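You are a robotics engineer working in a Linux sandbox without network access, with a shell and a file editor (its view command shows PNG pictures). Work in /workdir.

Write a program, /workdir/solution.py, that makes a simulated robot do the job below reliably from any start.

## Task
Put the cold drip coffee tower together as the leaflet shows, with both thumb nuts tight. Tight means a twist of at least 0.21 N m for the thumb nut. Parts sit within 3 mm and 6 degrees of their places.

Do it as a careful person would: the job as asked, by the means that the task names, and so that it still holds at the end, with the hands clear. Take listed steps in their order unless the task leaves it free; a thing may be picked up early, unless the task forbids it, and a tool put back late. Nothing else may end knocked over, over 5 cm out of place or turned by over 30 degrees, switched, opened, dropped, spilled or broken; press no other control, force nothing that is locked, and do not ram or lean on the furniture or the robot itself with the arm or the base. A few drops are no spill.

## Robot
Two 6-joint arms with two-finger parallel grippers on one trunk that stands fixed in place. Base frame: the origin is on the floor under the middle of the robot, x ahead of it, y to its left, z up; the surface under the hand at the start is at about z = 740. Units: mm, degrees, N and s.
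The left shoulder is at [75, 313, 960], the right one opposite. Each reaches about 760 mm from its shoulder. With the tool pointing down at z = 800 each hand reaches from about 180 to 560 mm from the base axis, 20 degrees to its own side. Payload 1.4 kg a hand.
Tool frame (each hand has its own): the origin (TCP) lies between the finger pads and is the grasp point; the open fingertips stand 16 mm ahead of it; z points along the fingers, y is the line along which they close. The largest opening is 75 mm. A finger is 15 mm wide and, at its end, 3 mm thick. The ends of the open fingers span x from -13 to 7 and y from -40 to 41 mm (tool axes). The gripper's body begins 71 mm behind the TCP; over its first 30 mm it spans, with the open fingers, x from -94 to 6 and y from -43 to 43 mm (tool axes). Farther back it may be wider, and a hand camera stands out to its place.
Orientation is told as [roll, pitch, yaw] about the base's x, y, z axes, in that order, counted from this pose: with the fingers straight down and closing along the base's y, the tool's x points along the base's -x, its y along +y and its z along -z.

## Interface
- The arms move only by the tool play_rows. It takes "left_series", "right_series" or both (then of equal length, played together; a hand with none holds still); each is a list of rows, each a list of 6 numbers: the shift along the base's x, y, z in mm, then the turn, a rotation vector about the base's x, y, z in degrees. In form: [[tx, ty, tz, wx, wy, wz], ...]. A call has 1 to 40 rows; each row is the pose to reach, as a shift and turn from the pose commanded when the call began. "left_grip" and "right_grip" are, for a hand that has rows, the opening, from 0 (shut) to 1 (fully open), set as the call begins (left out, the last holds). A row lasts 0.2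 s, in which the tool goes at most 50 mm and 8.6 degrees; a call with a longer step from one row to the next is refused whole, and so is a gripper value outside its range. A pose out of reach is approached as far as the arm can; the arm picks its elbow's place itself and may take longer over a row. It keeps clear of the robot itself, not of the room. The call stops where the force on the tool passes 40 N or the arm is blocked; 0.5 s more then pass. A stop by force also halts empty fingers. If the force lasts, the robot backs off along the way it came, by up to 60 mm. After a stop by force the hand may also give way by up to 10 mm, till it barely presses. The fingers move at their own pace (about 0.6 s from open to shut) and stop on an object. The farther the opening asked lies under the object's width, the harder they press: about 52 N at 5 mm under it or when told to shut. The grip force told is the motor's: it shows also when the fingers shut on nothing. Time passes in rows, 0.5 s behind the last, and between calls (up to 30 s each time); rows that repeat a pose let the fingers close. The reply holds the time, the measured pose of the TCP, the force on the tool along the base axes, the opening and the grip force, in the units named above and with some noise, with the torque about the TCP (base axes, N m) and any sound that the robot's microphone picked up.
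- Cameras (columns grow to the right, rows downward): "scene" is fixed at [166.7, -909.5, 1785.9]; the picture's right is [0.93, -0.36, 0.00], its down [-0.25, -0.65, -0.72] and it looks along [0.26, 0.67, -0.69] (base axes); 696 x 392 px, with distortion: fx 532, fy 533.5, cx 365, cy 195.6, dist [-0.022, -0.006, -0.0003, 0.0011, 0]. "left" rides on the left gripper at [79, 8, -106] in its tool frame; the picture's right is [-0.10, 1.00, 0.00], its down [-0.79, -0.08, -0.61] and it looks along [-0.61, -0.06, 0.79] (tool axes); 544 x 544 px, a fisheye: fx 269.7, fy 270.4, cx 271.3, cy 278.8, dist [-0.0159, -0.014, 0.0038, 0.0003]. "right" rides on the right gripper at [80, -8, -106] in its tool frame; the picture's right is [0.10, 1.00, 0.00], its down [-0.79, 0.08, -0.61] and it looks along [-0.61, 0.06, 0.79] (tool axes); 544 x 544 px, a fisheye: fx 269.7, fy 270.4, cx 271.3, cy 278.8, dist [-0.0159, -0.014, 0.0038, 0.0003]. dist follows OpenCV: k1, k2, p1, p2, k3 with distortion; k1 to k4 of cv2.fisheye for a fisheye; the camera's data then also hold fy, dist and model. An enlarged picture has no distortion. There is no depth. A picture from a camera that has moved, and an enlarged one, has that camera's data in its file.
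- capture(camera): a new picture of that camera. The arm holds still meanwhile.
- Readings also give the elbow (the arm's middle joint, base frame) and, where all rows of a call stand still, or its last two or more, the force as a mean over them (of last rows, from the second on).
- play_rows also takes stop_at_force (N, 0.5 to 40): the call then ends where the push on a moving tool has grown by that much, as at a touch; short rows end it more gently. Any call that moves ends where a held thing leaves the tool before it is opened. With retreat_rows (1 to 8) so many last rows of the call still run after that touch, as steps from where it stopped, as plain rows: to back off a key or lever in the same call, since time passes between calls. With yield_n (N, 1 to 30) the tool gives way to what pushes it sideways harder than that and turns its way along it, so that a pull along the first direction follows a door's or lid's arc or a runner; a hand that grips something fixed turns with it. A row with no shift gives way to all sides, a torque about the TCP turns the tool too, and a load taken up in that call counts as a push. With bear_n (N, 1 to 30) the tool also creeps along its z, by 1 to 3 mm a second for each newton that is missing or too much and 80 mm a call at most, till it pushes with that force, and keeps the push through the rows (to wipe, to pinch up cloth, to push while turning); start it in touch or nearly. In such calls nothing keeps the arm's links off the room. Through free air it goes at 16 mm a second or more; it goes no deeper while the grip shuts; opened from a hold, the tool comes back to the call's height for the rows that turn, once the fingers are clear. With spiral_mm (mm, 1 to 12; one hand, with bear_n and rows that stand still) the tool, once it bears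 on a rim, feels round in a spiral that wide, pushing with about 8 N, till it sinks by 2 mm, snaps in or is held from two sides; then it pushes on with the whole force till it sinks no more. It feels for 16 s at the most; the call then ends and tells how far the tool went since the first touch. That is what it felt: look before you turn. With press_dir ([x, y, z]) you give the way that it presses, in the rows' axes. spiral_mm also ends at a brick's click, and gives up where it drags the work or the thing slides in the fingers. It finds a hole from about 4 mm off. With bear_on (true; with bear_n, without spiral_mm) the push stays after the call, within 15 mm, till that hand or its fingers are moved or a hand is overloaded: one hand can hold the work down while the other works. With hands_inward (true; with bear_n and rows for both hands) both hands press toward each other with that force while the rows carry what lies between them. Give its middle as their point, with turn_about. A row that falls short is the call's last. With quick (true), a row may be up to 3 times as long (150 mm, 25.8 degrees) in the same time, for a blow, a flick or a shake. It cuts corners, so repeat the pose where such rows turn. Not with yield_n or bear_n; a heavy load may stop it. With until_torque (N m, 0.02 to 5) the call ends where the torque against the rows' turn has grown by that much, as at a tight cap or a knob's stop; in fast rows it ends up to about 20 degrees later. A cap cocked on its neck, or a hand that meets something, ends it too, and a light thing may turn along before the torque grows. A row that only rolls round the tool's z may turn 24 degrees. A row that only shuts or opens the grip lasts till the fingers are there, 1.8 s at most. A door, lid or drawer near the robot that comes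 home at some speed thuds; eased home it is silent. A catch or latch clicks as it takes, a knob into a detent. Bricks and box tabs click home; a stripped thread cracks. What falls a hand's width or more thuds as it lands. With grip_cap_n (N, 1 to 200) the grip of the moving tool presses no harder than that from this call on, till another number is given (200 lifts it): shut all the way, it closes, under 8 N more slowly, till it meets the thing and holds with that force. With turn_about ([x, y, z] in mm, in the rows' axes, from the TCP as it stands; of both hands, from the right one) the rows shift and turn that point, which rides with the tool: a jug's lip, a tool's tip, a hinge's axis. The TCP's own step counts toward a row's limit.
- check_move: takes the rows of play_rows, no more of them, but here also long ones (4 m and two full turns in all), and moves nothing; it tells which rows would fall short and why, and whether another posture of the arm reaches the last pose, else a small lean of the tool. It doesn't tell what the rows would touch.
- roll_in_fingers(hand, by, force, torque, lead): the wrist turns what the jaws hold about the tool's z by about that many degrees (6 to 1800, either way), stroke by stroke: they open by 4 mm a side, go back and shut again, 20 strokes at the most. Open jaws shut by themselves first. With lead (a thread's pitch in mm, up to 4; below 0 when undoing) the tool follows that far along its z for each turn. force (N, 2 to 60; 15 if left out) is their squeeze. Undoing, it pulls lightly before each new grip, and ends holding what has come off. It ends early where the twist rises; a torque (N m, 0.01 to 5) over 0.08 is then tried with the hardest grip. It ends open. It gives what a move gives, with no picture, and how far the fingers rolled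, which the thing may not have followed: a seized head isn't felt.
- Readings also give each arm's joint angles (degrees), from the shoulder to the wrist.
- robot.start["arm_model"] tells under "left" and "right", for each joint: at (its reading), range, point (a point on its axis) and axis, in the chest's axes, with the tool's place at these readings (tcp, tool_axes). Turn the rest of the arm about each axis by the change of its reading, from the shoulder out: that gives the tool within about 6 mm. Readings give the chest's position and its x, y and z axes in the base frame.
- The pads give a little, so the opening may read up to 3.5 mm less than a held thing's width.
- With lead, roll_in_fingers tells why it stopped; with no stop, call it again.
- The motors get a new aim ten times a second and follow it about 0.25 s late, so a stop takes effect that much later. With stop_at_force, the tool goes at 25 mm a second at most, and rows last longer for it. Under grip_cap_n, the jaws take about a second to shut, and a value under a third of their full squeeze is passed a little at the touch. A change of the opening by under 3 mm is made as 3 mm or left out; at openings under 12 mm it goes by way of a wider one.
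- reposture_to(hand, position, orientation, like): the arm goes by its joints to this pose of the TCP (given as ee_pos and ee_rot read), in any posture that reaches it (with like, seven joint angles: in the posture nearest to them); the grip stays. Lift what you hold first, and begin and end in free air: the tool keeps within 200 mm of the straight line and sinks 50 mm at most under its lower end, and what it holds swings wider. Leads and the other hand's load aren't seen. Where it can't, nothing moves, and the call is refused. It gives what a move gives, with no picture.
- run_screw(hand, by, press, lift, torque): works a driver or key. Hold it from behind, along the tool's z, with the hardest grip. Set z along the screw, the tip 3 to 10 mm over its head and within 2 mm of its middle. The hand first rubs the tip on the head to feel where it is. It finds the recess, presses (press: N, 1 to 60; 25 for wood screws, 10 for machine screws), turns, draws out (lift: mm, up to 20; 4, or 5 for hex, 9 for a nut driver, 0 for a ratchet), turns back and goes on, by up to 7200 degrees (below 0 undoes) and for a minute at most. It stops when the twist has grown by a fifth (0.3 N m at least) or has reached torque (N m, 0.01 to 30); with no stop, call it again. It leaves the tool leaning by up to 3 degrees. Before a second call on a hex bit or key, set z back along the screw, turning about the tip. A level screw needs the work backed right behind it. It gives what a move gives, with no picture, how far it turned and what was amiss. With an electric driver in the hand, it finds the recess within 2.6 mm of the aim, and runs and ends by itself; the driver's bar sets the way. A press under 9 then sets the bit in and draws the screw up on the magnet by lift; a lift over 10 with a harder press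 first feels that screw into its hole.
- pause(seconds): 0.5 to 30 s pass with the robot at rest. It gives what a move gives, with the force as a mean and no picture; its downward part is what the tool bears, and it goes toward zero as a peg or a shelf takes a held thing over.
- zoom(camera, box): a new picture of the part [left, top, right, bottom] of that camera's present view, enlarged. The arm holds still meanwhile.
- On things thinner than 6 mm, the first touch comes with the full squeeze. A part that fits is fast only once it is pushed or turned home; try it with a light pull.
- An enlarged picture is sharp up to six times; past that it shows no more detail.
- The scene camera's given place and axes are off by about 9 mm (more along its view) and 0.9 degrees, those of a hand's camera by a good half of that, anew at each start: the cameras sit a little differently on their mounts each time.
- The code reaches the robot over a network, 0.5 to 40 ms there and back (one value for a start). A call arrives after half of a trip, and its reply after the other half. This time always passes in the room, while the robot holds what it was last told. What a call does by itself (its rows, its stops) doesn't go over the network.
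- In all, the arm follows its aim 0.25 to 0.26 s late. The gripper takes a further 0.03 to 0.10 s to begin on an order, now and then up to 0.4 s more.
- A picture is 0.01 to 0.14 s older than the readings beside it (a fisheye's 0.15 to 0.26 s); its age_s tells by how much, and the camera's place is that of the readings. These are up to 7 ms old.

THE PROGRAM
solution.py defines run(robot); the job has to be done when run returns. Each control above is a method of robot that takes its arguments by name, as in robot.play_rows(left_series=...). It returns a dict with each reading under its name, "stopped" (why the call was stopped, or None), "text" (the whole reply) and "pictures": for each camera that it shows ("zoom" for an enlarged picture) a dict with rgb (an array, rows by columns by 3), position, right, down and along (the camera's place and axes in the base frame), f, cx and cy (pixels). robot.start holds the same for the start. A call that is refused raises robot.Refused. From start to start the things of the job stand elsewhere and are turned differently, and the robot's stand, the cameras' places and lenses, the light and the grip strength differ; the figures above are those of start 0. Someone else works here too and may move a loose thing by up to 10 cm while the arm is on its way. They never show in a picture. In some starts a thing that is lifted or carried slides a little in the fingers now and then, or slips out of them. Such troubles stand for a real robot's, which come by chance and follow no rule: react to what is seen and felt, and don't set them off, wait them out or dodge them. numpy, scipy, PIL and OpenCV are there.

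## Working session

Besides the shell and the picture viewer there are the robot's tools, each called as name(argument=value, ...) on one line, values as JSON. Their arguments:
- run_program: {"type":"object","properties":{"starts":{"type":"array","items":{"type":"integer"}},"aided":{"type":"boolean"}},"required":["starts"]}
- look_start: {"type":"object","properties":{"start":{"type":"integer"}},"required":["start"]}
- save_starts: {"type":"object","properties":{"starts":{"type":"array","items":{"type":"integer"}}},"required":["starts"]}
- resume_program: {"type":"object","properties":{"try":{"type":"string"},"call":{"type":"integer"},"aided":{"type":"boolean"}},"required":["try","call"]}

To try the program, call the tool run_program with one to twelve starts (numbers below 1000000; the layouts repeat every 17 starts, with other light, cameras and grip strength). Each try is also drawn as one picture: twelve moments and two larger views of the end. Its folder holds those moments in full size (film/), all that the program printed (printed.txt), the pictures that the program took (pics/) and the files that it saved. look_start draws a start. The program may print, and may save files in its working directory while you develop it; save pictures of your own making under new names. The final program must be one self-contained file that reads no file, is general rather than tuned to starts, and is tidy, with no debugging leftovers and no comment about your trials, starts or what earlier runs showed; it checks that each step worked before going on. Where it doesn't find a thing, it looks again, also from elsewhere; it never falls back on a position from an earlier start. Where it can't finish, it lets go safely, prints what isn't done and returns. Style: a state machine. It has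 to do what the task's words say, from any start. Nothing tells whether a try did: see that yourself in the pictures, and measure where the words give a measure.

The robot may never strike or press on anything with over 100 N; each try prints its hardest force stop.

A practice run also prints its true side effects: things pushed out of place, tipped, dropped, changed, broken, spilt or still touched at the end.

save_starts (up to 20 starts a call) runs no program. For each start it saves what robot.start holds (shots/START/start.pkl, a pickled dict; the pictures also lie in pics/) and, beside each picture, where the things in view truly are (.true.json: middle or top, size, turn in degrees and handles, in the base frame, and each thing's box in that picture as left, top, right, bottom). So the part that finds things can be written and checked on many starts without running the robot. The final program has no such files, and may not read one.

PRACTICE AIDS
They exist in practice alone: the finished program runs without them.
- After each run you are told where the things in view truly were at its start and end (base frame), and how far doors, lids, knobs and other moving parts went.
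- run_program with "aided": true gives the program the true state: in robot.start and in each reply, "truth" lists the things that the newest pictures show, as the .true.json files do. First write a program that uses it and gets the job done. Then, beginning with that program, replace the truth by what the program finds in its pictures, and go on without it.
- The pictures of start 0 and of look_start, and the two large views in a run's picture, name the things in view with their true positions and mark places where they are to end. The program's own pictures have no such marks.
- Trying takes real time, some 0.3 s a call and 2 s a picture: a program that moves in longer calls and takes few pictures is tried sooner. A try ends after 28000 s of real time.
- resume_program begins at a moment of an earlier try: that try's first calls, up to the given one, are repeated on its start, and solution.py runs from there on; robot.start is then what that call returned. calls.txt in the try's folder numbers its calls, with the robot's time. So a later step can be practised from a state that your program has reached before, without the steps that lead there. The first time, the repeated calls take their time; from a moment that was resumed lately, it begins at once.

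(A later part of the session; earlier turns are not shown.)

```bash
cd /workdir && cat dev/state.py dev/sv.py dev/ts.py dev/ts.sh dev/tune2.py dev/x6.py dev/lib.py dev/mk.sh dev/wrap.py
```

```text
import pickle
def save_state(obj,path):
    G=globals(); named={id(v):k for k,v in G.items() if isinstance(v,Shape) or (isinstance(v,type) and v.__module__==Shape.__module__)}
    class P(pickle.Pickler):
        def persistent_id(s,o): return 'robot' if type(o).__name__ in('_Recorder','Replay','Fake') else named.get(id(o))
    with open(path,'wb') as f: P(f).dump(obj)
def load_state(path,robot):
    class U(pickle.Unpickler):
        def persistent_load(s,k): return robot if k=='robot' else globals()[k]
    return U(open(path,'rb')).load()
import zlib
SURVEYS={int(d.split('start')[1].split('/')[0]):os.path.dirname(d) for d in sorted(glob.glob('/workdir/runs/*/survey.pkl'))}
def load_survey(n):
    d=SURVEYS[n]; rb=Fake(None)
    def zoom(**k): raise rb.Refused()
    rb.zoom=zoom
    room,eyes,views=load_state(d+'/survey.pkl',rb); ims={}
    for f in glob.glob(d+'/pics/*.png'):
        a=np.array(Image.open(f).convert('RGB')); ims[zlib.crc32(a.tobytes())]=a
    for v in views:
        for p in v.pictures: p.rgb=ims[p.rgb]
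        v.locate()
    return room,eyes,views
# ts.py starts...: survey finder against the truth; pictures of the failures in dev/m<first>.png
exec(open('dev/lib.py').read()); exec(open('dev/sv.py').read())
ORDER=[(CARAFE,1),(TANK,1),(SHELF,2),(SLEEVE,4),(LID,1),(NUT,2),(SIEVE,1),(CUP,1)]; ONLY=os.environ.get('ONLY'); ims=[]
for n in map(int,sys.argv[1:]):
    t0=time.time(); room,eyes,views=load_survey(n); views=[v for i,v in enumerate(views) if i%4]
    T=truth_of(n); tb=[t for t in T if t['name']=='dripper base'][0]; cb=np.r_[tb['centre'][:2],740]
    G=shift(eyes.base.pose[:3,3])@spin(wrapped(heading(eyes.base.pose[:3,0])-tb['yaw'],180))@shift(-cb)
    known=[(BASE,eyes.base.pose)]; cache=f'/tmp/known{n}.pkl'
    if ONLY: room.boards,old=load_state(cache,None); known+=[k for k in old if k[0].name.split()[-1] not in ONLY]
    else: room.boards=[p for m,p in Search(views,room.floor,known).find(BOARD,2)]
    se=Search(views,room.floor,known); out=f'{n} b{len(room.boards)}'; allf=[]
    for S,c in ORDER:
        if ONLY and S.name.split()[-1] not in ONLY: continue
        r=se.find(S,c); ts=[t for t in T if NAMES.get(t['name']) is S]; out+=f' |{S.name.split()[-1][:4]}'+' MISS'*(c-len(r))
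        for m,p in r:
            mid=apply(p,UP*S.height/2); t=min(ts,key=lambda t:norm(apply(G,t['centre'])-mid)); e=norm(apply(G,t['centre'])-mid); ti=angle_between(p[:3,2],UP); dt=abs((min(ti,180-ti) if S in(SLEEVE,SHELF) else ti)-t.get('tilt',0))
            bad=e>9 or dt>7; out+=f' {m*100:.0f}'+(f'(!{e:.0f}mm,{ti:.0f}/{t.get("tilt",0)})' if bad else '')
            if not bad: allf.append((S,p))
            if bad:
                for v in sorted(views,key=lambda v:norm(v.eye-mid))[:2]: v.in_front=[]; ims.append(label(crop(v,S,p,160),f'{n} {S.name} {m:.2f}'))
    if not ONLY: save_state((room.boards,allf),cache)
    print(out,f'{time.time()-t0:.0f}s',flush=True)
if ims: sheet(ims[:32],8,f'/workdir/dev/m{sys.argv[1]}.png')
#!/bin/bash
cd /workdir; export OMP_NUM_THREADS=1 OPENBLAS_NUM_THREADS=1; rm -f dev/m19.png dev/m27.png
python3 dev/ts.py 19 20 21 22 25 > /tmp/a 2>&1 & python3 dev/ts.py 27 29 30 31 33 > /tmp/b 2>&1; wait; cat /tmp/a /tmp/b
python3 -c "
from PIL import Image; import numpy as np,os
a=[np.array(Image.open(f)) for f in ('dev/m19.png','dev/m27.png') if os.path.exists(f)]
if a: Image.fromarray(np.vstack(a)).save('dev/m.png')"
# tune2.py NAME: coordinate descent on a shape's sizes, over the survey views
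exec(open('dev/lib.py').read()); exec(open('dev/sv.py').read())
B={'CARAFE':(lambda lo,hi,rb,ro,ri,h,f:Shape("carafe","red").tube(0,ro-1.7,0,2,weight=0).tube(0,ro,f,lo+.7,.8,rim=0).tube(ri,rb,lo,hi,0,1.5,1.).tube(ri,ro,hi-.5,h,.3,foot=0.).done(33,[[0,0,0]]),[39.5,51.5,28.1,27.7,24.6,66,1.5]),
'TANK':(lambda rs,sp,ro,ln,ri,h,rd:Shape('t','blue').tube(0,rs,1.5,sp,0.,foot=0).tube(0,rs-1.45,0,2,weight=0).ring(rs,1.5,(-45,0),crease=.3).ring(rs-1.45,0,(-90,-45),crease=.3).tube(0,ro,sp,ln-.4,.1,foot=1,rim=0).ring(ro,ln,(-1,1),0,0,.5).tube(ri,ro,ln-.4,h,rd,foot=0).done(45,[[0,0,0]]),[18.45,22,28,26.4,25,82,.6]),
'LID':(lambda ro,lo,hi,rd,rk,h,kd:Shape("lid","walnut").tube(0,24.3,0,lo+.5,.5,.5).tube(0,ro,lo,hi,rd,foot=1.).tube(0,rk,hi,h,kd,.7,0.,step=1.5).done(13,[[0,0,0]]),[29,5,13,2,9,31,3]),
'NUT':(lambda ri,rh,lo,ro,h,rd:Shape("n","brass").tube(ri,rh,0,lo+.5,.3,.5,1.).tube(ri,ro,lo,h,rd,foot=1.,step=1.5).done(9,[[0,0,0]]),[4.6,9.2,4,14,16,1.4]),
'SIEVE':(lambda ro,t,rs,rk,lo,h,rd:Shape("s","black").tube(0,ro,0,t,.3).tube(0,rs,t,lo,0.,1.,0.,step=2).tube(0,rk,lo,h,rd,2.,1.,step=1.5).done(20,[[0,0,0]]),[22,3,2.5,7,34,48,2])}
data={k:[] for k in sys.argv[1:]}
for n in (20,22,25,27,30,31):
    room,eyes,views=load_survey(n); T=truth_of(n); tb=[t for t in T if t['name']=='dripper base'][0]; cb=np.r_[tb['centre'][:2],740]
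    G=shift(eyes.base.pose[:3,3])@spin(wrapped(heading(eyes.base.pose[:3,0])-tb['yaw'],180))@shift(-cb); old=load_state(f'/tmp/known{n}.pkl',None)[1]
    for k in data:
        S=globals()[k]; Xs=[p for s,p in old if s is S] or [G@true_pose(t)[1] for t in T if NAMES.get(t['name']) is S and t.get('tilt',0)<3]
        for X in Xs:
            for v in views[1:4]+views[5:]:
                if norm(v.eye-X[:3,3])>520: continue
                v=copy(v); v.in_front=[o for o in old if o[1] is not X]; f=v.fit(S,X,(8,5,3,2,1.3),X,within([6,6,2],2))
                u=apply(v.to_camera,apply(X,S.middle)); v.pictures=[p for p in v.pictures if p.shows(p.project(u),-90)]
                if f.in_sight>.8 and f.quality>.45 and len(v.pictures)>1: data[k].append((v,f.pose))
for k,D in data.items():
    mk,x=B[k]; x=np.array(x,float); D=D[:22]
    def score(x): S=mk(*x); return np.mean([v.fit(S,X,(2.5,1.5,1),X,within([4,4,1.5],1.5)).quality for v,X in D])
    s0=best=score(x)
    for st in (1.2,.6,.3):
        for i in range(len(x)):
            for sg in (1,-1):
                while True:
                    y=x.copy(); y[i]+=sg*st; s=score(y) if y[i]>=0 else 0
                    if s>best+.0015: x,best=y,s
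                    else: break
    print(k,len(D),round(s0,3),round(best,3),x,flush=True)
import zlib
def run(robot):
    arms=[Arm(robot,'left'),Arm(robot,'right')]; room=Room(arms); eyes=Eyes(room); views=[]
    for a in arms:
        p=a.tool[:3,3]
        a.follow(np.linspace(a.joints,a.solve(pose(facing(0,20),[p[0]+10,p[1],1025])),12))
    for a in arms:
        for i,(x,y,c,p,z) in enumerate([(345,110,-15,20,1020),(480,170,20,20,1010),(470,450,-20,20,1000),(370,330,0,20,1020)]):
            a.follow(np.linspace(a.joints,a.solve(pose(facing(c*a.side,p),[x,y*a.side,z])),30))
            v=View(a); views.append(v)
            if i==0: eyes.sight_fingers(v)
            f=eyes.search_base(v) if i in (0,3) else None
            if f: eyes.learn_from_base(v,f)
            if i:
                px=v.pixels(grid(spaced(390,790,20),spaced(60,560,20)*a.side,[750,800])); px=px[v.whole.shows(px)]
                for cell in np.unique((px//130).astype(int),axis=0):
                    if ((px//130).astype(int)==cell).all(1).sum()>6: v.enlarge_box(*(cell*130-4),*(cell*130+134))
    for v in views:
        for p in v.pictures: p.rgb=zlib.crc32(np.ascontiguousarray(p.rgb).tobytes()); p.cache={}
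    save_state((room,eyes,views),'survey.pkl')
import glob,pickle,json,sys,time,os
for _f in sorted(glob.glob('/workdir/src/*.py')): exec(compile(open(_f).read(),_f,'exec'))
exec(compile(open('/workdir/dev/tools.py').read(),'tools','exec'))
#!/bin/bash
# dev build: all modules + given files + recording wrapper
cd /workdir; (for f in src/*.py "$@"; do cat $f; echo; echo; done; cat dev/state.py dev/wrap.py) > solution.py; python3 -c "import ast;ast.parse(open('solution.py').read())"


# ---- development wrapper: records the replies and a log
import pickle, time, traceback
np.set_printoptions(precision=1, suppress=True, linewidth=200)
_resume=globals().get('RESUME'); _first=int(_resume.split('_')[-1][:-4]) if _resume else 0
if _resume: open('from.txt','w').write(_resume)
_calls=[]; _log=open('log.txt','w'); _now=[0.]
def _f(x): return round(float(x),2) if isinstance(x,(float,np.floating)) else [_f(y) for y in x] if isinstance(x,(list,tuple)) else int(x) if isinstance(x,np.integer) else x
def log(*a):
    print(f'[{_first+len(_calls)} {_now[0]:.0f}s]',*map(_f,a),file=_log,flush=True)
def checkpoint(obj): save_state(obj,f'state_{_first+len(_calls)}.pkl')
def _slim(r):
    r=dict(r)
    if 'pictures' in r: r['pictures']={k:{a:b for a,b in p.items() if a!='rgb'} for k,p in r['pictures'].items()}
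    return r
class _Recorder:
    def __init__(s,r): s._r=r; s.start=r.start; s.Refused=r.Refused
    def __getattr__(s,name):
        def call(**kw):
            try: r=getattr(s._r,name)(**kw)
            except s._r.Refused as e:
                _calls.append((name,kw,'refused: '+str(e))); log('REFUSED',name,e); raise
            _calls.append((name,kw,_slim(r))); _now[0]=r.get('t',_now[0])
            if r.get('stopped'): log('stopped',name,r['stopped'])
            return r
        return call
_run=run
def run(robot):
    try: _run(_Recorder(robot))
    except Exception:
        log(traceback.format_exc()); print(traceback.format_exc().splitlines()[-1])
    finally: pickle.dump((_slim(robot.start),_calls),open('calls.pkl','wb'))
```

```bash
cd /workdir && cat src/40_arm.py src/50_room.py
```

```text
# ----------------------------------------------------------------------------------------------
# The arms. Their joints are: yaw, shoulder, elbow, wrist pitch, wrist lean and roll.
# ----------------------------------------------------------------------------------------------

SHOULDER_OUT, UPPER_ARM, FOREARM, ELBOW_BEND, WRIST_LINK = 20.0, 264.0, 252.25, 13.755, 74.0
WRIST_TO_TOOL = np.array([44.0, 0.0, 166.33])
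JOINT_LOW = np.array([-140, -80, ELBOW_BEND + 10, -86, -84, -114])
JOINT_HIGH = np.array([140, 112, 168, 87, 84, 114])
MOST_LAG = 60.0

# What may be wrong in an arm's readings, and by about how much.
OFFSET, PLAY, SAG, STAND, MOUNT = (slice(0, 6), slice(6, 12), slice(12, 15), slice(15, 18),
                                   slice(18, 24))
ERROR_SPREAD = np.array([1.2, 1.2, 1.5, 3, 1.5, 2] + [0.04] * 6 + [0.4] * 3 + [7, 7, 3]
                        + [4, 4, 4, 0.6, 0.6, 0.6])
USUAL_ERRORS = np.eye(len(ERROR_SPREAD))[PLAY.start] * -0.13


class Setback(Exception):
    """Something has not gone as planned, and the job has to take stock."""


def hinge(angle, axis):
    """Rotation matrices about the x, y or z axis (0, 1, 2)."""
    result = np.zeros(np.shape(angle) + (3, 3))
    i, j = (axis + 1) % 3, (axis + 2) % 3
    cos, sin = np.cos(np.radians(angle)), np.sin(np.radians(angle))
    result[..., axis, axis], result[..., i, i], result[..., j, j] = 1, cos, cos
    result[..., i, j], result[..., j, i] = -sin, sin
    return result


def links(joints, stand):
    """Shoulder, elbow, forearm's end and wrist, and the axes of the last link."""
    yaw, shoulder, elbow, pitch = np.moveaxis(joints[..., :4], -1, 0)
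    plane = hinge(yaw, 2)
    points = [stand + SHOULDER_OUT * plane[..., 0]]
    for length, angle in ((UPPER_ARM, shoulder), (FOREARM, shoulder + elbow - ELBOW_BEND),
                          (WRIST_LINK, shoulder + elbow + pitch)):
        axes = plane @ hinge(angle, 1)
        points.append(points[-1] + length * axes[..., 2])
    return points, axes


def tool_pose(joints, stand):
    points, axes = links(joints, stand)
    axes = axes @ hinge(joints[..., 4], 0) @ hinge(joints[..., 5], 2)
    return pose(axes, points[-1] + axes @ WRIST_TO_TOOL)


def joints_for(tool, stand):
    """The joints that give a pose. Out of reach, the elbow is straight and past its limit."""
    wrist = apply(tool, -WRIST_TO_TOOL) - stand
    yaw = heading(wrist)
    axes = hinge(-yaw, 2) @ tool[..., :3, :3]
    slope = np.arctan2(axes[..., 0, 2], axes[..., 2, 2]) % (2 * np.pi)
    out = np.hypot(wrist[..., 0], wrist[..., 1]) - SHOULDER_OUT - WRIST_LINK * np.sin(slope)
    up = wrist[..., 2] - WRIST_LINK * np.cos(slope)
    cos = np.clip((out ** 2 + up ** 2 - UPPER_ARM ** 2 - FOREARM ** 2) / (2 * UPPER_ARM * FOREARM),
                  -1, 1)
    bend = np.arccos(cos)
    shoulder = np.arctan2(out, up) - np.arctan2(FOREARM * np.sin(bend), UPPER_ARM + FOREARM * cos)
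    bend = bend + np.radians(ELBOW_BEND)
    lean = -np.arcsin(np.clip(axes[..., 1, 2], -1, 1))
    roll = np.arctan2(axes[..., 1, 0], axes[..., 1, 1])
    return np.degrees(np.stack([np.radians(yaw), shoulder, bend, slope - shoulder - bend, lean,
                                roll], -1))


def joint_room(joints):
    return np.minimum(joints - JOINT_LOW, JOINT_HIGH - joints).min(-1)


def facing(course, pitch, lean=0.0):
    """The hand's axes: from fingers down, pitched forward, leant aside and turned to a course."""
    return hinge(course, 2) @ hinge(-pitch, 1) @ hinge(lean, 0) @ np.diag([-1.0, 1.0, -1.0])


class Arm:
    """One arm. Poses are where the tool truly is; the readings are corrected by self.errors."""

    def __init__(self, robot, name):
        self.robot, self.name, self.side = robot, name, 1 if name == "left" else -1
        self.stand = np.array([60.0, 300.0 * self.side, 960.0])
        self.errors = USUAL_ERRORS.copy()
        self.joints, self.slack = None, np.zeros(6)
        self.held = self.twin = None
        self.read(robot.start)
        self.aim = self.reading
        self.mount = inverse(self.reading) @ Picture(robot.start["pictures"][name]).told

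    def note(self, reading):
        """Keeps a reading of the tool's pose, and which way each joint took up its play last."""
        joints = joints_for(reading, self.stand)
        if self.joints is not None:
            self.slack = np.clip(self.slack + (joints - self.joints) / 0.15, -1, 1)
        self.reading, self.joints = reading, joints

    def read(self, reply):
        roll, pitch, yaw = reply[self.name + "_ee_rot"]
        self.note(pose(facing(yaw, -pitch, roll), reply[self.name + "_ee_pos"]))
        self.opening = reply[self.name + "_opening"]
        self.force = np.array(reply[self.name + "_force"])
        self.stopped = reply.get("stopped") or f"{self.name} hand out of reach" in reply["text"]
        return reply

    def joint_errors(self, joints, slack, errors):
        points, _ = links(joints, np.zeros(3))
        levers = np.stack([norm((points[3] - p)[..., :2]) for p in points[:3]], -1)
        sag = errors[..., SAG] * (levers / [300, 250, 74] - 1)
        return errors[..., OFFSET] + errors[..., PLAY] * slack + sag @ np.eye(6)[1:4]

    def true_pose(self, joints, slack=0.0, errors=None):
        errors = self.errors if errors is None else errors
        return tool_pose(joints + self.joint_errors(joints, slack, errors),
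                         self.stand + errors[..., STAND])

    def true_mount(self, errors=None):
        return nudged(self.mount, (self.errors if errors is None else errors)[..., MOUNT])

    def solve(self, tool, slack=0.0):
        """The joint readings at which the tool truly has this pose."""
        joints = joints_for(tool, self.stand + self.errors[STAND])
        return joints - self.joint_errors(joints, slack, self.errors)

    @property
    def tool(self):
        return self.true_pose(self.joints, self.slack)

    @property
    def lag(self):
        """How far the command lies beyond the tool: the soft joints' answer to a load or a touch."""
        return difference(self.aim, self.reading)

    def play(self, aims, opening=None, **options):
        """Commands these poses, one a row. Tells whether the call ran to its end.

        A stop is a setback unless the options ask for one.
        """
        if opening is not None:
            options[self.name + "_grip"] = float(np.clip(opening / FULL_OPENING, 0, 1))
        for done in range(0, len(aims), 40):
            rows = difference(aims[done:done + 40], self.aim).round(3)
            self.read(self.robot.play_rows(**{self.name + "_series": rows.tolist()}, **options))
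            self.aim = self.reading if self.stopped else nudged(self.aim, rows[-1])
            if self.stopped and "until_torque" in options:
                return False
            if self.stopped:
                raise Setback(f"the {self.name} hand was stopped")
            if norm(self.lag[:3]) > MOST_LAG:
                raise Setback(f"the {self.name} hand is held back")
        return True

    def may_play(self, aims):
        rows = difference(aims[::len(aims) // 41 + 1], self.aim).round(3).tolist()
        return "fall short" not in self.robot.check_move(**{self.name + "_series": rows})["text"]

    def follow(self, path, pace=1.0, lag=None, **options):
        return self.play(self.aims_along(path, pace, lag), **options)

    def aims_along(self, path, pace=1.0, lag=None):
        """The rows for a dense run of joint readings, keeping the lag or changing it to lag."""
        path = np.vstack([self.joints, path])
        poses = tool_pose(path, self.stand)
        lags = np.hstack([np.tile(self.lag[:3], (len(path), 1)),
                          poses[:, :3, :3] @ (self.lag[3:] @ self.reading[:3, :3])])
        if lag is not None:
            lags += np.linspace(0, 1, len(path))[:, None] * (lag - lags)
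        poses = nudged(poses, lags)
        steps = difference(poses[1:], poses[:-1])
        cost = np.max([norm(steps[:, :3]) / 42, norm(steps[:, 3:]) / 7.5,
                       np.abs(np.diff(path, axis=0)).max(1) / 9], 0)
        done = np.r_[0, np.cumsum(cost + 1e-6)] / pace
        count = int(done[-1] + 3) if done[-1] > 0.5 else 1
        speed = np.minimum(np.minimum(np.arange(count) + 1, count - np.arange(count)), 3)
        times = np.r_[np.cumsum(speed), speed.sum()] * done[-1] / speed.sum()
        at = np.interp(times, done, np.arange(len(path)))
        before = np.minimum(at.astype(int), len(path) - 2)
        return nudged(poses[before], steps[before] * (at - before)[:, None])

    def line(self, goal, start=None):
        """The joint readings along a straight way."""
        start = self.tool if start is None else start
        step = difference(goal, start)
        count = int(max(norm(step[:3]) / 8, norm(step[3:]) / 3)) + 1
        poses = blend(start, goal, np.arange(1, count + 1) / count)
        moved = self.solve(poses) - self.solve(start)
        return self.solve(poses, np.clip(self.slack + moved / 0.15, -1, 1))

    def slide(self, goal, pace=0.5, **options):
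        return self.follow(self.line(goal), pace, **options)

    def settle(self, goal, tolerance=0.8, tries=4):
        """Makes up for what the soft joints leave of a move; height counts less."""
        for _ in range(tries):
            miss = difference(goal, self.tool)
            if norm(miss * [1, 1, 0.3, 1, 1, 1]) < tolerance:
                break
            self.slide(goal)

    def grip(self, opening, **options):
        self.play(np.array([self.aim] * 2), opening, **options)


class Calibration:
    """Learns the arms' errors from sightings of the tower's base and of the own fingers."""

    def __init__(self, arms):
        self.arms, self.sightings, self.stations, self.ties = arms, [], [], []

    def new_station(self, base, tie):
        """The base may have come to stand somewhere else, about tie mm from its last station."""
        station = np.r_[base[:2, 3], heading(base[:3, 0])]
        if self.stations:
            station[2] = self.stations[-1][2] + wrapped(station[2] - self.stations[-1][2])
        self.stations.append(station)
        self.ties.append(tie * np.array([1, 1, 0.6]))

    def base(self):
        return self.on_table(self.stations[-1])

    @staticmethod
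    def on_table(station):
        return pose(hinge(station[..., 2], 2), station * [1, 1, 0] + UP * TABLE)

    def add(self, view, shape, fit):
        floor = ([0.4, 0.4, 0.6], 0.15) if shape is BASE else ([0.15, 0.15, 0.7], [3, 3, 1])
        axes = np.kron(np.eye(2), view.camera[:3, :3])
        noise = axes.T @ scatter(fit, within(*floor, view.camera[:3, :3])) @ axes
        self.sightings.append((view.arm, view.joints, view.slack, shape.middle,
                               len(self.stations) - 1 if shape is BASE else None,
                               view.to_camera @ fit.pose, np.linalg.inv(np.linalg.cholesky(noise))))
        self.solve()
        view.locate()

    def solve(self):
        size, count = len(ERROR_SPREAD), len(self.stations)
        state = np.concatenate([arm.errors for arm in self.arms] + self.stations)
        usual = np.concatenate([USUAL_ERRORS] * 2 + self.stations[:1] + [np.zeros(3)] * (count - 1))
        spread = np.concatenate([ERROR_SPREAD] * 2 + self.ties)
        changes = np.eye(len(state))
        changes[2 * size:, 2 * size:] -= np.eye(3 * count, k=-3)
        for round_ in range(5 if len(self.sightings) < 10 else 3):
            miss = (changes @ state - usual) / spread
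            weight = np.where(np.arange(len(state)) < 2 * size, 1, 1 / (1 + miss ** 2 / 4))
            effect = changes.T / spread
            firmness, pull = weight * effect @ effect.T, -(weight * effect) @ miss
            for arm, joints, slack, middle, station, seen, whiten in self.sightings:
                own = np.r_[self.arms.index(arm) * size + np.arange(size),
                            [] if station is None else 2 * size + 3 * station + np.arange(3)].astype(int)
                trials = state[own] + 0.01 * np.eye(len(own) + 1, len(own), -1)
                expected = inverse(arm.true_mount(trials))
                if station is not None:
                    expected = (expected @ inverse(arm.true_pose(joints, slack, trials))
                                @ self.on_table(trials[:, size:]))
                miss = difference(expected, seen, middle) @ whiten.T
                effect = (miss[1:] - miss[0]) / 0.01
                weight = 1 / (1 + miss[0] @ miss[0] / 25) if round_ else 1.0
                firmness[np.ix_(own, own)] += weight * effect @ effect.T
                pull[own] -= weight * effect @ miss[0]
            state = state + np.linalg.solve(firmness, pull)
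        for i, arm in enumerate(self.arms):
            arm.errors = state[i * size:][:size]
        self.stations = list(state[2 * size:].reshape(-1, 3))
# ----------------------------------------------------------------------------------------------
# What stands where, and ways for the arms that keep clear of it.
# ----------------------------------------------------------------------------------------------

LINK_RADIUS, BETWEEN_ARMS = 42.0, 22.0
STAND_FRONT, STAND_TOP, STAND_BOTTOM = 152.0, 892.0, 825.0


class Thing:
    def __init__(self, shape, place):
        self.shape, self.pose = shape, place
        self.in_hand = None
        self.fitted = False

    @property
    def middle(self):
        return apply(self.pose, self.shape.middle)

    @property
    def tilt(self):
        return angle_between(self.pose[:3, 2], UP)


def segment_distance(points, start, end):
    """From each of the points to each of the segments: an array of segments by points."""
    way, length = unit(end - start), norm(end - start)[:, None]
    along = way @ points.T - dot(way, start)[:, None]
    square = dot(points, points) - 2 * start @ points.T + dot(start, start)[:, None]
    past = along - np.clip(along, 0, length)
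    return np.sqrt(np.maximum(square - along ** 2 + past ** 2, 0))


class Room:
    def __init__(self, arms):
        self.arms, self.things, self.boards = arms, [], []
        self.random = np.random.default_rng(0)
        arms[0].twin, arms[1].twin = arms[::-1]

    def standing(self, skip=()):
        return [thing for thing in self.things if thing.in_hand is None and thing not in skip]

    def move_tower(self, base, place):
        motion, base.pose = place @ inverse(base.pose), place
        for thing in self.things:
            if thing.fitted:
                thing.pose = motion @ thing.pose

    def floor(self, points, margin=3.0):
        """The height of the table or of a board under each point."""
        height = np.full(points.shape[:-1], TABLE)
        for board in self.boards:
            own = (points - board[:3, 3]) @ board[:3, :3]
            on = np.all(np.abs(own[..., :2]) < BOARD.boxes[0][1][:2] + margin, -1)
            height[on] = TABLE + BOARD_THICKNESS
        return height

    def free_table(self, skip):
        """For each point of the map, how far the bare table is free around it."""
        points = grid(MAP_X, MAP_Y, [TABLE])
        free = (self.floor(points, 0) == TABLE).reshape(len(MAP_X), len(MAP_Y)).astype(np.uint8)
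        for thing in self.standing(skip):
            cells = (apply(thing.pose, thing.shape.skin)[:, 1::-1] - [MAP_Y[0], MAP_X[0]]) / MAP_STEP
            cv2.fillConvexPoly(free, cv2.convexHull(cells.round().astype(np.int32)), 0)
        outside, inside = (cv2.distanceTransform(m, cv2.DIST_L2, 3) for m in (free, 1 - free))
        return (outside - inside).ravel() * MAP_STEP

    def tip_height(self, tool, grip):
        """How far the fingertips stay above the table and the boards while they shut."""
        half = max(grip.opening, grip.width) / 2 + 3
        tips = apply(tool, grid([-5, 6], spaced(-half, half, 12), [FINGER_TIP]))
        return (tips[:, 2] - self.floor(tips)).min()


def bones(joints, stand):
    points, axes = links(joints, stand)
    return [*zip(points, points[1:]), (points[3], points[3] + 70 * axes[..., 0])]


def true_bones(arm, joints):
    return bones(joints + arm.errors[OFFSET], arm.stand + arm.errors[STAND])


def from_stand(points):
    """How far points are from the beam that carries the arms."""
    x, z = points[..., 0], points[..., 2]
    return np.hypot((x - STAND_FRONT).clip(0), np.maximum(z - STAND_TOP, STAND_BOTTOM - z).clip(0))


class Space:
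    """The room as one arm meets it, with its fingers so far open and with what it holds."""

    WEIGHTS = np.array([8, 8, 6, 4, 3, 2.0])

    def __init__(self, room, arm, opening, skip=(), alone=False):
        self.room, self.arm, self.load = room, arm, arm.held
        self.corners = np.vstack(hand_pieces(round(opening)))
        self.planes, self.firsts = hand_planes(round(opening))
        self.corners = self.corners[self.corners[:, 2] < 0] if skip else self.corners
        if self.load:
            self.corners = np.vstack([self.corners,
                                      apply(self.load.in_hand, self.load.shape.skin[::3])])
        other = arm.twin
        balls = [(apply(thing.pose, thing.shape.skin), 0) for thing in room.standing(skip)]
        balls.append((other.stand[None], LINK_RADIUS))
        if not alone:
            balls.append((apply(other.tool, np.vstack(hand_pieces(round(other.opening)))), BETWEEN_ARMS))
            limbs = true_bones(other, other.joints) + [apply(other.tool, [[-44, 0, -166], [-44, 0, -60]])]
            balls += [(np.linspace(*ends, 9), LINK_RADIUS + BETWEEN_ARMS) for ends in limbs]
            if other.held:
                balls.append((apply(other.tool @ other.held.in_hand, other.held.shape.skin), 10))
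        self.points = np.vstack([points for points, _ in balls])
        self.radii = np.concatenate([np.full(len(points), radius) for points, radius in balls])

    def from_body(self, joints):
        """What is left of the distance that the robot keeps between a hand and itself."""
        stand = self.arm.stand
        corners, limbs = apply(tool_pose(joints, stand), self.corners), bones(joints, stand)
        upper_arm = np.linspace(*limbs[0], 6, axis=1)
        return np.min([from_stand(corners).min(1) - 22, corners[..., 0].min(1) - 70,
                       norm(corners[:, :, None] - upper_arm[:, None]).min((1, 2)) - 60]
                      + [from_stand(end) - LINK_RADIUS for _, end in limbs[1:]], 0)

    def gaps(self, joints):
        """For each row of joints, how near arm, hand and load come to anything (40 at most)."""
        tools, points, radii = self.arm.true_pose(joints), self.points, self.radii
        corners = apply(tools, self.corners)
        gaps = (corners[..., 2] - self.room.floor(corners)).min(1).clip(None, 40)
        gaps = np.minimum(gaps, self.from_body(joints))
        for start, end in true_bones(self.arm, joints):
            away = segment_distance(points[::3], start, end) - radii[::3] - LINK_RADIUS
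            gaps = np.minimum(gaps, away.min(1))
        for i, tool in enumerate(tools):
            near = norm(points - apply(tool, [-10, 0, -70])) < (235 if self.load else 190) + radii
            if gaps[i] > -5 and near.any():
                own = apply(inverse(tool), points[near])
                away = np.maximum.reduceat(self.planes[:, :3] @ own.T + self.planes[:, 3:],
                                           self.firsts).min(0)
                if self.load:
                    in_load = apply(inverse(self.load.in_hand), own)
                    away = np.minimum(away, self.load.shape.distance(in_load))
                gaps[i] = min(gaps[i], (away - radii[near]).min())
        return gaps

    def length(self, a, b):
        return norm((a - b) * self.WEIGHTS)

    def leg(self, a, b):
        return np.linspace(a, b, int(self.length(a, b) / 12) + 2)[1:]

    def stops_near(self, joints, round_):
        """Places to try on the way: at first up and back from here, later anywhere nearby."""
        random, tool = self.room.random, self.arm.true_pose(joints)
        if round_ == 0:
            stops = self.arm.solve(np.array([raised(drawn_back(tool, back), up) for back, up in
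                                             grid([0, 25, 60], [0, 30, 80, 150, 230])[1:]]))
        else:
            stops = joints + random.normal(0, 1, (12, 6)) * random.uniform(15, 130) / self.WEIGHTS
        return stops[(joint_room(stops) > min(10, joint_room(joints))) & (stops[:, 2] > min(55, joints[2]))]

    def route(self, goal):
        """A dense run of joint readings from the arm's place to the goal, or None."""
        for margin, rounds in ((16, 5), (10, 10), (5, 30)):
            path = self.search(goal, margin, rounds)
            if path is not None:
                return path
        return None

    def search(self, goal, margin, rounds):
        """Grows two trees of free legs, one from each end, till a free leg joins them."""
        ends = np.array([self.arm.joints, goal])
        at_ends = self.gaps(ends)

        def clear(rows):
            wanted = np.min([gap - 1.5 + 0.06 * self.length(rows, end)
                             for gap, end in zip(at_ends, ends)], 0)
            return self.gaps(rows) >= np.minimum(wanted, margin)

        def free(a, b):
            return all(clear(self.leg(a, b)[::-step]).all() for step in (12, 4, 1))

        def shortened(way):
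            if len(way) == 1:
                return []
            reach = next(i for i in range(len(way) - 1, 0, -1) if i == 1 or free(way[0], way[i]))
            return [self.leg(way[0], way[reach])] + shortened(way[reach:])

        if free(*ends):
            return self.leg(*ends)
        trees, tried = ([[ends[0]]], [[ends[1]]]), set()
        for round_ in range(rounds):
            for tree in trees:
                way = tree[self.room.random.integers(len(tree))]
                stops = self.stops_near(way[-1], round_)
                tree += [way + [stop] for stop in stops if free(way[-1], stop)]
            wholes = {(i, j): np.array(a + b[::-1]) for i, a in enumerate(trees[0])
                      for j, b in enumerate(trees[1]) if (i, j) not in tried}
            for i, j in sorted(wholes, key=lambda k: self.length(wholes[k][1:], wholes[k][:-1]).sum())[:30]:
                tried.add((i, j))
                if free(trees[0][i][-1], trees[1][j][-1]):
                    return np.vstack(shortened(wholes[i, j]))
        return None
```

```bash
cd /workdir && cat src/55_grips.py src/60_eyes.py src/70_hands.py
```

```text
# ----------------------------------------------------------------------------------------------
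# Grips, and choosing one that suits both the place where a thing is and where it is to go.
# ----------------------------------------------------------------------------------------------

Grip = namedtuple("Grip", "pose width opening retreat cost")
Plan = namedtuple("Plan", "cost arm grip take put goal")
Goal = namedtuple("Goal", "pose lift")


def grip_at(shape, point, course, pitch, width, cost, ahead=10.0, spare=22.0):
    """A grip with the shape's point between the pads, so far ahead of the tool's origin.

    Its retreat is the shift, in the tool's axes, that takes the open fingers clear of the thing.
    """
    tool = pose(facing(course, pitch), point) @ shift(0, 0, -ahead)
    x, y, z = apply(inverse(tool), shape.skin).T
    between = (x > -25) & (x < 10) & (np.abs(y) < width / 2 + 1)
    return Grip(tool, width, min(width + spare, FULL_OPENING),
                UP * (z[between].min() - FINGER_TIP - 6), cost)


def grip_in_hole(course, pitch):
    """The fingertips spread in the middle hole of a shelf."""
    axes = facing(course, pitch)
    corners = np.array([[6, 0, FINGER_TIP], [-5, 0, FINGER_TIP]]) @ axes.T
    forward = hinge(course, 2)[:, 0]
    tool = pose(axes, -corners[0] + UP * 2.5
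                + forward * np.interp(pitch, [0, 20, 45, 60], [-9, -4.5, 1.5, 6]))
    return Grip(tool, 27.0, 13.0, axes.T @ UP * 22, abs(pitch - 22) / 20)


def grips_across(shape, height, width, pitches, best, ahead=10.0):
    return [grip_at(shape, UP * height, 0, pitch, width, abs(pitch - best) / 30, ahead)
            for pitch in pitches]


GRIPS = {
    SLEEVE: grips_across(SLEEVE, 68, 20, range(0, 81, 8), 56, 3),
    CARAFE: grips_across(CARAFE, 46, 56, range(0, 71, 10), 30, 5),
    CUP: grips_across(CUP, 42, 52, range(-20, 141, 10), 35, 5),
    TANK: grips_across(TANK, 56, 56, range(-20, 141, 10), 45, 5),
    SIEVE: grips_across(SIEVE, 42, 14, range(0, 61, 10), 30, 9),
    LID: grips_across(LID, 24, 18, range(0, 71, 10), 45),
    NUT: grips_across(NUT, 11, 28, range(0, 166, 15), 15),
    SHELF: [grip_in_hole(*row) for row in grid(range(0, 180, 15), [12, 22, 32, 42, 52])],
}


def turns_of(shape):
    """The turns that leave a shape as it is."""
    return spin(np.arange(0, 360, 10 if shape.round else 180))


def strain(joints):
    """Grows as the joints come near the ends of their ranges."""
    room = np.minimum(joints - JOINT_LOW, JOINT_HIGH - joints)
    crooked = ((joints[..., 4] / 70) ** 2 + (joints[..., 5] / 130) ** 2
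               + (np.maximum(85 - joints[..., 2], 0) / 30) ** 2)
    return np.where(room.min(-1) > 1, (6 / (room.clip(0) + 3)).sum(-1) + crooked, np.inf)


class Planner:
    def __init__(self, room):
        self.room = room

    def way_to(self, arm, thing, grip, goal):
        """The cheapest pose of the hand for a grip on the thing at a place, and its cost."""
        room, tools = self.room, goal.pose @ turns_of(thing.shape) @ grip.pose
        ways = np.stack([tools @ shift(grip.retreat * share) for share in (0, 0.5, 1)]
                        + [raised(tools, goal.lift * share) for share in (0.33, 0.66, 1)], 1)
        joints = arm.solve(ways)
        costs = strain(joints).max(1)
        if costs.min() == np.inf:
            return np.inf, None
        opened, shut = (Space(room, arm, width, [thing], alone=True)
                        for width in (grip.opening, grip.width))
        best = np.inf, None
        for i in np.argsort(costs):
            if costs[i] + 1 >= best[0]:
                break
            gap = min(opened.gaps(joints[i, :3]).min(), shut.gaps(joints[i, 3:]).min(),
                      3 * room.tip_height(tools[i], grip) + 4, 12)
            if gap > 2 and costs[i] + 12 / gap < best[0]:
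                best = costs[i] + 12 / gap, tools[i]
        return best

    def plan(self, thing, goals, grips, arms):
        """The best way to bring the thing to one of the goals in one grip, or None."""
        best = None
        for arm in arms:
            for grip in sorted(grips, key=lambda grip: grip.cost):
                if best and grip.cost + 3 > best.cost:
                    break
                taking, take = self.way_to(arm, thing, grip, Goal(thing.pose, 40))
                for goal in goals if take is not None else []:
                    putting, put = self.way_to(arm, thing, grip, goal)
                    cost = (grip.cost + taking + putting
                            + norm(goal.pose[:3, 3] - thing.middle) / 400
                            + max(0, -arm.side * thing.middle[1]) / 100)
                    if put is not None and (best is None or cost < best.cost):
                        best = Plan(cost, arm, grip, take, put, goal)
        return best
# ----------------------------------------------------------------------------------------------
# Looking: keeps the room's things and the arms' errors up to date.
# ----------------------------------------------------------------------------------------------

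def centred(thing):
    """A held thing's pose in the hand; the flat pads bring a round one's axis into their middle."""
    if not thing.shape.round:
        return thing.in_hand
    axis, grip = thing.in_hand[:3, 2], UP * inverse(thing.in_hand)[2, 3]
    step = np.r_[-apply(thing.in_hand, grip) * EY, turn_vector(turn_onto(axis, axis * [1, 0, 1]))]
    return nudged(thing.in_hand, step, grip)


class Eyes:
    def __init__(self, room):
        self.room, self.calibration = room, Calibration(room.arms)
        self.base, self.frame = None, BASE
        self.pushed = 500.0  # how far the base may have been moved since it was last seen

    def others(self, thing):
        """Shapes and poses of all that may stand in front of the thing."""
        held = [(arm.held, arm.tool @ arm.held.in_hand) for arm in self.room.arms if arm.held]
        standing = [(other, other.pose) for other in self.room.standing()
                    if not (thing is self.base and other.fitted and other.shape in (SLEEVE, SHELF))]
        return [(other.shape, place) for other, place in standing + held if other is not thing]

    def sight_fingers(self, view):
        shape = finger_shape(view.opening)
        for side in (1, -1):
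            view.enlarge(apply(view.tool, shape.skin[shape.skin[:, 1] * side > 0]), 16)
        steps = grid(spaced(-9, 9, 1), spaced(-9, 9, 1), spaced(-8, 8, 2)) @ view.camera[:3, :3].T
        places, support = view.match(shape, view.tool, np.hstack([steps, 0 * steps]), 0.7)
        fit = view.fit(shape, places[support.argmax()], (2.5, 1.5, 1, 0.7), view.tool,
                       within(8, 0.3))
        log('fingers', view.arm.name, fit.quality, difference(fit.pose, view.tool))
        if fit.quality > 0.6:
            self.calibration.add(view, shape, fit)
        return fit.quality > 0.6

    def search_base(self, view):
        """The base's fit in a view, with nothing known of its place."""
        finder, fits = Finder(view, self.room.floor, []), []
        leans = grid([0], [0], [0], spaced(-6, 6, 0.6), spaced(-6, 6, 0.6), [0])
        for seeds in finder.patches(BASE, None):
            for guess in finder.guesses(BASE, seeds, resting_ways(BASE, False)):
                fit = view.fit(BASE, guess, (16, 10, 6), guess, within([40, 40, 15], [2.5, 2.5, 10]))
                places, support = view.match(BASE, fit.pose, leans, 1.0, UP * PLATE)
                fits.append(view.fit(BASE, places[support.argmax()], (6, 4, 3, 2)))
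        best = max(fits, key=lambda fit: finder.merit(BASE, fit), default=None)
        log('search base', view.arm.name, best and finder.merit(BASE, best))
        if best is None or finder.merit(BASE, best) < GOOD_FIT:
            return None
        self.enlarge_base(view, best.pose)
        return view.fit(BASE, best.pose, (3, 2, 1.2, 1))

    @staticmethod
    def enlarge_base(view, place):
        view.enlarge(apply(place, BASE.skin[BASE.skin[:, 2] < PLATE + 8]))
        for x in (-ROD_X, ROD_X):
            view.enlarge(apply(place, [[x, 0, ROD_TOP + 6], [x, 0, ROD_TOP - 70]]), 14)

    def learn_from_base(self, view, fit):
        calibration = self.calibration
        if self.base is None:
            self.base = Thing(BASE, fit.pose)
            self.room.things.append(self.base)
        fit = fit._replace(pose=nearest_turn(BASE, fit.pose, self.base.pose))
        if self.pushed:
            calibration.new_station(fit.pose, self.pushed)
        self.pushed = 0.0
        calibration.add(view, BASE, fit)
        self.room.move_tower(self.base, calibration.base())
        log('base', view.arm.name, fit.quality, fit.in_sight, calibration.stations[-1],
            difference(view.camera @ calibration.sightings[-1][5], self.base.pose, UP * ROD_TOP))

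    def view_of_tower(self, arm):
        """A view whose place is worked out from the tower that it shows."""
        view, base = View(arm), self.base
        fit = self.refit_near(view, base, 5, 0.5)
        log('tower', arm.name, fit.quality, fit.in_sight, difference(fit.pose, base.pose, UP * 200))
        seen = view.to_camera @ fit.pose
        self.learn_from_base(view, fit)
        weight = trust(BASE, view, fit)
        left = difference(view.camera @ seen, base.pose, BASE.middle)
        step = np.linalg.solve(weight + within(1.2, 0.3), weight @ left)
        view.locate(base.pose @ inverse(nudged(base.pose, step, BASE.middle)))
        return view

    def refit(self, view, thing, expected, known, steps=None, about=None):
        """Fits a thing near where it is expected, starting also from the best of these steps."""
        shape = self.frame if thing is self.base else thing.shape
        view.in_front, starts = self.others(thing), [expected]

        def merit(fit):
            off = difference(nearest_turn(shape, fit.pose, expected), expected, shape.middle)
            return fit.quality - 0.03 * np.log1p(off @ known @ off)

        if steps is not None:
            places, support = view.match(shape, expected, steps, 1.0, about)
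            starts += distinct(shape, places[np.argsort(-support)[:80]], 3.5, 5)
            fits = [view.fit(shape, start, (4, 2.5, 1.5), expected, known) for start in starts]
            starts = distinct(shape, [fit.pose for fit in sorted(fits, key=merit)[::-1]], 1, 3)
        if thing is self.base:
            self.enlarge_base(view, starts[0])
        else:
            view.enlarge(apply(starts[0], shape.skin), 8)
        return max((view.fit(shape, start, (2.5, 1.5, 1, 0.7), expected, known)
                    for start in starts + [expected] * (steps is not None)), key=merit)

    def refit_near(self, view, thing, doubt, lean):
        """Fits a thing that is within about doubt mm and lean degrees of its last known pose."""
        shape, steps = thing.shape, None
        if doubt > 2:
            steps = grid(*[spaced(-doubt, doubt, 1.6)] * 2, spaced(-doubt, doubt, 5), [0], [0],
                         [0] if shape.round else np.linspace(-1, 1, 5) * doubt * 40 / shape.radius)
            steps[:, :3] = steps[:, :3] @ turn_onto(UP, unit(thing.middle - view.eye)).T
        return self.refit(view, thing, thing.pose, within(doubt, [lean, lean, max(lean, doubt / 2)]), steps)

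    def measure(self, views, thing, doubt, lean):
        return fused(thing.shape, views, [self.refit_near(view, thing, doubt, lean) for view in views])

    def measure_held(self, views, slide, swing):
        """Fits what the first view's hand holds, which may have slid and swung so far in it."""
        tool, thing, fits = views[0].tool, views[0].arm.held, []
        shape, axes, expected = thing.shape, tool[:3, :3], tool @ centred(thing)
        for view in views:
            aside = 0.4 if view is views[0] and shape.round else 2.0
            steps = grid(spaced(-slide, slide, 1.7), [0] if aside < 1 else [-1.7, 0, 1.7],
                         spaced(-slide, slide, 1.7), [0], spaced(-swing, swing, 90 / shape.radius), [0])
            known = within([slide / 2 + 1, aside, slide / 2 + 1], [aside, swing / 2 + 1, aside], axes)
            fits.append(self.refit(view, thing, expected, known, steps @ np.kron(np.eye(2), axes.T),
                                   inverse(thing.in_hand)[:3, 3]))
        fit = fused(shape, views, fits)
        log('held', [f.quality for f in fits], [f.in_sight for f in fits], difference(fit.pose, expected)[:5],
            *[difference(f.pose, fit.pose)[:3] for f in fits], views[0].opening)
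        thing.in_hand = inverse(tool) @ nearest_turn(shape, fit.pose, expected)
        return fit
# ----------------------------------------------------------------------------------------------
# Handling: taking a thing, lining it up over its place, and letting it down.
# ----------------------------------------------------------------------------------------------

def pushing(depth):
    """The lag with which the hand bears down lightly."""
    return np.array([0, 0, -depth, 0, 0, 0.0])


class Hands:
    def __init__(self, room, eyes):
        self.room, self.eyes = room, eyes

    def travel(self, arm, joints, opening):
        """Takes a free way, if there is one. Empty fingers close before it and open after it."""
        narrow = min(arm.opening, opening)
        path = Space(self.room, arm, narrow).route(joints)
        if path is None or not arm.may_play(arm.aims_along(path)):
            return False
        arm.follow(path, opening=None if arm.held else narrow)
        if opening > narrow + 3:
            arm.grip(opening)
        return True

    def go(self, arm, tool, opening=None):
        """Takes the hand to a pose; the other one makes room if it has to."""
        joints, opening = arm.solve(tool), opening or arm.opening
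        gap, gap_alone = (Space(self.room, arm, opening, alone=alone).gaps(joints[None])[0]
                          for alone in (False, True))
        if gap < min(15, gap_alone) or not self.travel(arm, joints, opening):
            self.park(arm.twin)
            if not self.travel(arm, joints, opening):
                raise Setback("there is no free way")

    def park(self, arm):
        parking = pose(facing(0, 20), [370, 330 * arm.side, 1020])
        if norm(difference(parking, arm.tool)) > 20:
            if not self.travel(arm, arm.solve(parking), arm.opening if arm.held else FULL_OPENING):
                raise Setback("there is no free way")

    def watch(self, arm, points, skip=(), across=None):
        """Takes the free hand to where its camera sees the points, if possible across a direction."""
        middle = points.mean(0)
        course, slope, distance = grid(heading(middle - arm.stand) + spaced(-45, 45, 15),
                                       [42, 55, 68, 80], [220, 260, 300, 350]).T
        axes = facing(course, slope - 20)
        eyes = middle - facing(course, slope)[..., 2] * distance[:, None]
        tools = np.vstack([arm.tool[None], pose(axes, eyes - axes @ arm.mount[:3, 3])])
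        joints, eyes = arm.solve(tools), apply(tools, arm.mount[:3, 3])
        sight = unit(middle - eyes)
        costs = (strain(joints) / 2 + norm(eyes - middle) / 100 + abs(sight[:, 2] + 0.45) * 2
                 + angle_between(sight, tools[:, :3, :3] @ [-0.3, 0, 0.95]).clip(15) / 8)
        if across is not None:
            costs += 3 * dot(sight, across) ** 2
        costs[0] -= 0.7
        space, ranked = Space(self.room, arm, FULL_OPENING), []
        things = [thing for thing in self.room.standing(skip) if norm(thing.middle - middle) < 300]
        for i in np.argsort(costs):
            if costs[i] == np.inf or (len(ranked) > 3 and costs[i] > min(ranked)[0]):
                break
            if space.gaps(joints[i:i + 1])[0] > 14:
                hidden = (hand_hides(points, eyes[i], arm.twin.tool, arm.twin.opening)
                          | hand_hides(points, eyes[i], tools[i], FULL_OPENING))
                for thing in things:
                    own = inverse(thing.pose)
                    hidden |= thing.shape.hides(apply(own, points), apply(own, eyes[i]))
                ranked.append((costs[i] + 5 * hidden.mean(), i))
        for cost, i in sorted(ranked)[:4]:
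            if i == 0 or self.travel(arm, joints[i], FULL_OPENING):
                log('  watch', arm.name, cost, eyes[i])
                return
        raise Setback("there is no place to look from")

    def take(self, thing, plan):
        arm, grip, shape = plan.arm, plan.grip, thing.shape
        self.go(arm, raised(drawn_back(plan.take @ shift(grip.retreat), 10), 15), grip.opening)
        fit = self.eyes.refit_near(View(arm), thing, 12, 4)
        log('take', shape.name, arm.name, 'pitch', angle_between(grip.pose[:3, 2], -UP), fit.quality, fit.in_sight,
            difference(fit.pose, thing.pose, shape.middle), arm.solve(plan.take))
        take = nearest_turn(shape, fit.pose, thing.pose) @ inverse(thing.pose) @ plan.take
        thing.pose = nearest_turn(shape, fit.pose, thing.pose)
        arm.settle(take @ shift(grip.retreat), 2.5)
        arm.slide(take, 0.3)
        arm.settle(take, 1.2)
        arm.aim = arm.reading
        before = arm.tool
        arm.grip(0 if grip.opening > grip.width else FULL_OPENING)
        log('gripped', arm.opening, difference(take, before), difference(arm.tool, before))
        if abs(arm.opening - grip.width) > 4.5:
            raise Setback("missed")
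        thing.in_hand, arm.held = inverse(arm.tool) @ thing.pose, thing
        if shape is SLEEVE:
            self.room.things.append(Thing(PEG, thing.pose))
        arm.slide(raised(arm.tool, 45), 0.3)

    def tool_for(self, arm, place):
        """The pose of the hand that brings what it holds to the place."""
        thing = arm.held
        return nearest_turn(thing.shape, place, arm.tool @ thing.in_hand) @ inverse(thing.in_hand)

    def let_go(self, arm, grip):
        thing = arm.held
        arm.grip(grip.opening, grip_cap_n=200)
        thing.pose, thing.in_hand, arm.held = arm.tool @ thing.in_hand, None, None
        arm.slide(arm.tool @ shift(grip.retreat), 0.4, lag=pushing(0))

    def line_up(self, arm, support, offset, height):
        """Holds the thing so high over its place, which is given in the support's axes."""
        eyes, thing = self.eyes, arm.held
        points = apply(arm.tool @ thing.in_hand, thing.shape.skin[::5])
        self.watch(arm.twin, np.vstack([points, points - 40 * UP]), [eyes.base, support],
                   unit(points.mean(0) - apply(arm.tool, arm.mount[:3, 3])))
        for round_ in range(4):
            views = [eyes.view_of_tower(arm.twin), eyes.view_of_tower(arm)][::-1]
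            eyes.measure_held(views, *((7, 10) if round_ == 0 else (1.7, 2)))
            seen = support.pose
            if support is not eyes.base:
                fit = eyes.measure(views, support, 0.7, 0.3)
                log('support', fit.quality, fit.in_sight, difference(fit.pose, support.pose, UP * support.shape.height))
                seen = fit.pose
            place = arm.tool @ inverse(views[0].tool) @ seen @ shift(offset)
            miss = difference(self.tool_for(arm, raised(place, height)), arm.tool, thing.in_hand[:3, 3])
            log('line up', miss)
            if norm(miss[:2]) < 0.8 and norm(miss[3:]) < 1.2 and abs(miss[2]) < 3.5:
                break
            self.hold_at(arm, raised(place, height))
        return place

    def hold_at(self, arm, place):
        """Brings the underside of the held thing to the place, as exactly as the arm can."""
        for _ in range(5):
            tool = self.tool_for(arm, place)
            miss = difference(tool, arm.tool, arm.held.in_hand[:3, 3])
            if norm(miss * [1, 1, 0.15, 0.4, 0.4, 0.6]) < 0.55:
                break
            arm.slide(tool, 0.3)

    def height_over(self, arm, place):
        return apply(inverse(place), apply(arm.tool, arm.held.in_hand[:3, 3]))

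    @staticmethod
    def wiggle(arm, reach, sink):
        """Sinks while going to and fro, so that what meets a rim slides over it and finds its way in."""
        count = np.arange(1, 41)
        way = circle(5)[(count - 1) // 8] * np.sin(count * np.pi / 4)[:, None] * reach
        twist = 0 if arm.held.shape.round else reach / 3 * np.sin(count * np.pi * 0.3)
        steps = np.c_[way[:, :2], -sink * count / 40, 0 * way[:, :2], twist + 0 * count]
        arm.play(nudged(arm.aim, steps))

    def lower(self, arm, place, entry):
        carry, self.eyes.pushed = arm.lag, 1.0

        def down_to(height, steer):
            lag = np.r_[arm.lag[:2], carry[2], arm.lag[3:]] if steer else carry
            arm.slide(self.tool_for(arm, raised(place, height)), 0.2, lag=lag)
            log('  down', height - entry, self.height_over(arm, place) - UP * entry, arm.lag - carry, arm.force, arm.opening)
            return self.height_over(arm, place)[2]

        reaches = [2.5, 3.5, 5.0]
        depths = [-3, 0, 4, 9, 14, 19, 26, *spaced(26, max(entry, 27), 45)[1:]]
        for depth in [depth for depth in depths if depth < entry - 1] + [entry + 5]:
            if depth == 14 and arm.held.shape is SLEEVE:
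                arm.grip(0, grip_cap_n=5)
            reached = down_to(entry - depth, depth < 10)
            while reached > max(entry - depth + 7, 2.5):
                if not reaches:
                    raise Setback("stuck")
                down_to(reached + 2, False)
                self.wiggle(arm, reaches.pop(0), 8)
                log('stirred', self.height_over(arm, place) - UP * entry, arm.lag - carry)
                reached = down_to(entry - depth, False)
        arm.slide(self.tool_for(arm, place), 0.2, lag=pushing(3))
        log('seated', self.height_over(arm, place), arm.lag, arm.force)
```

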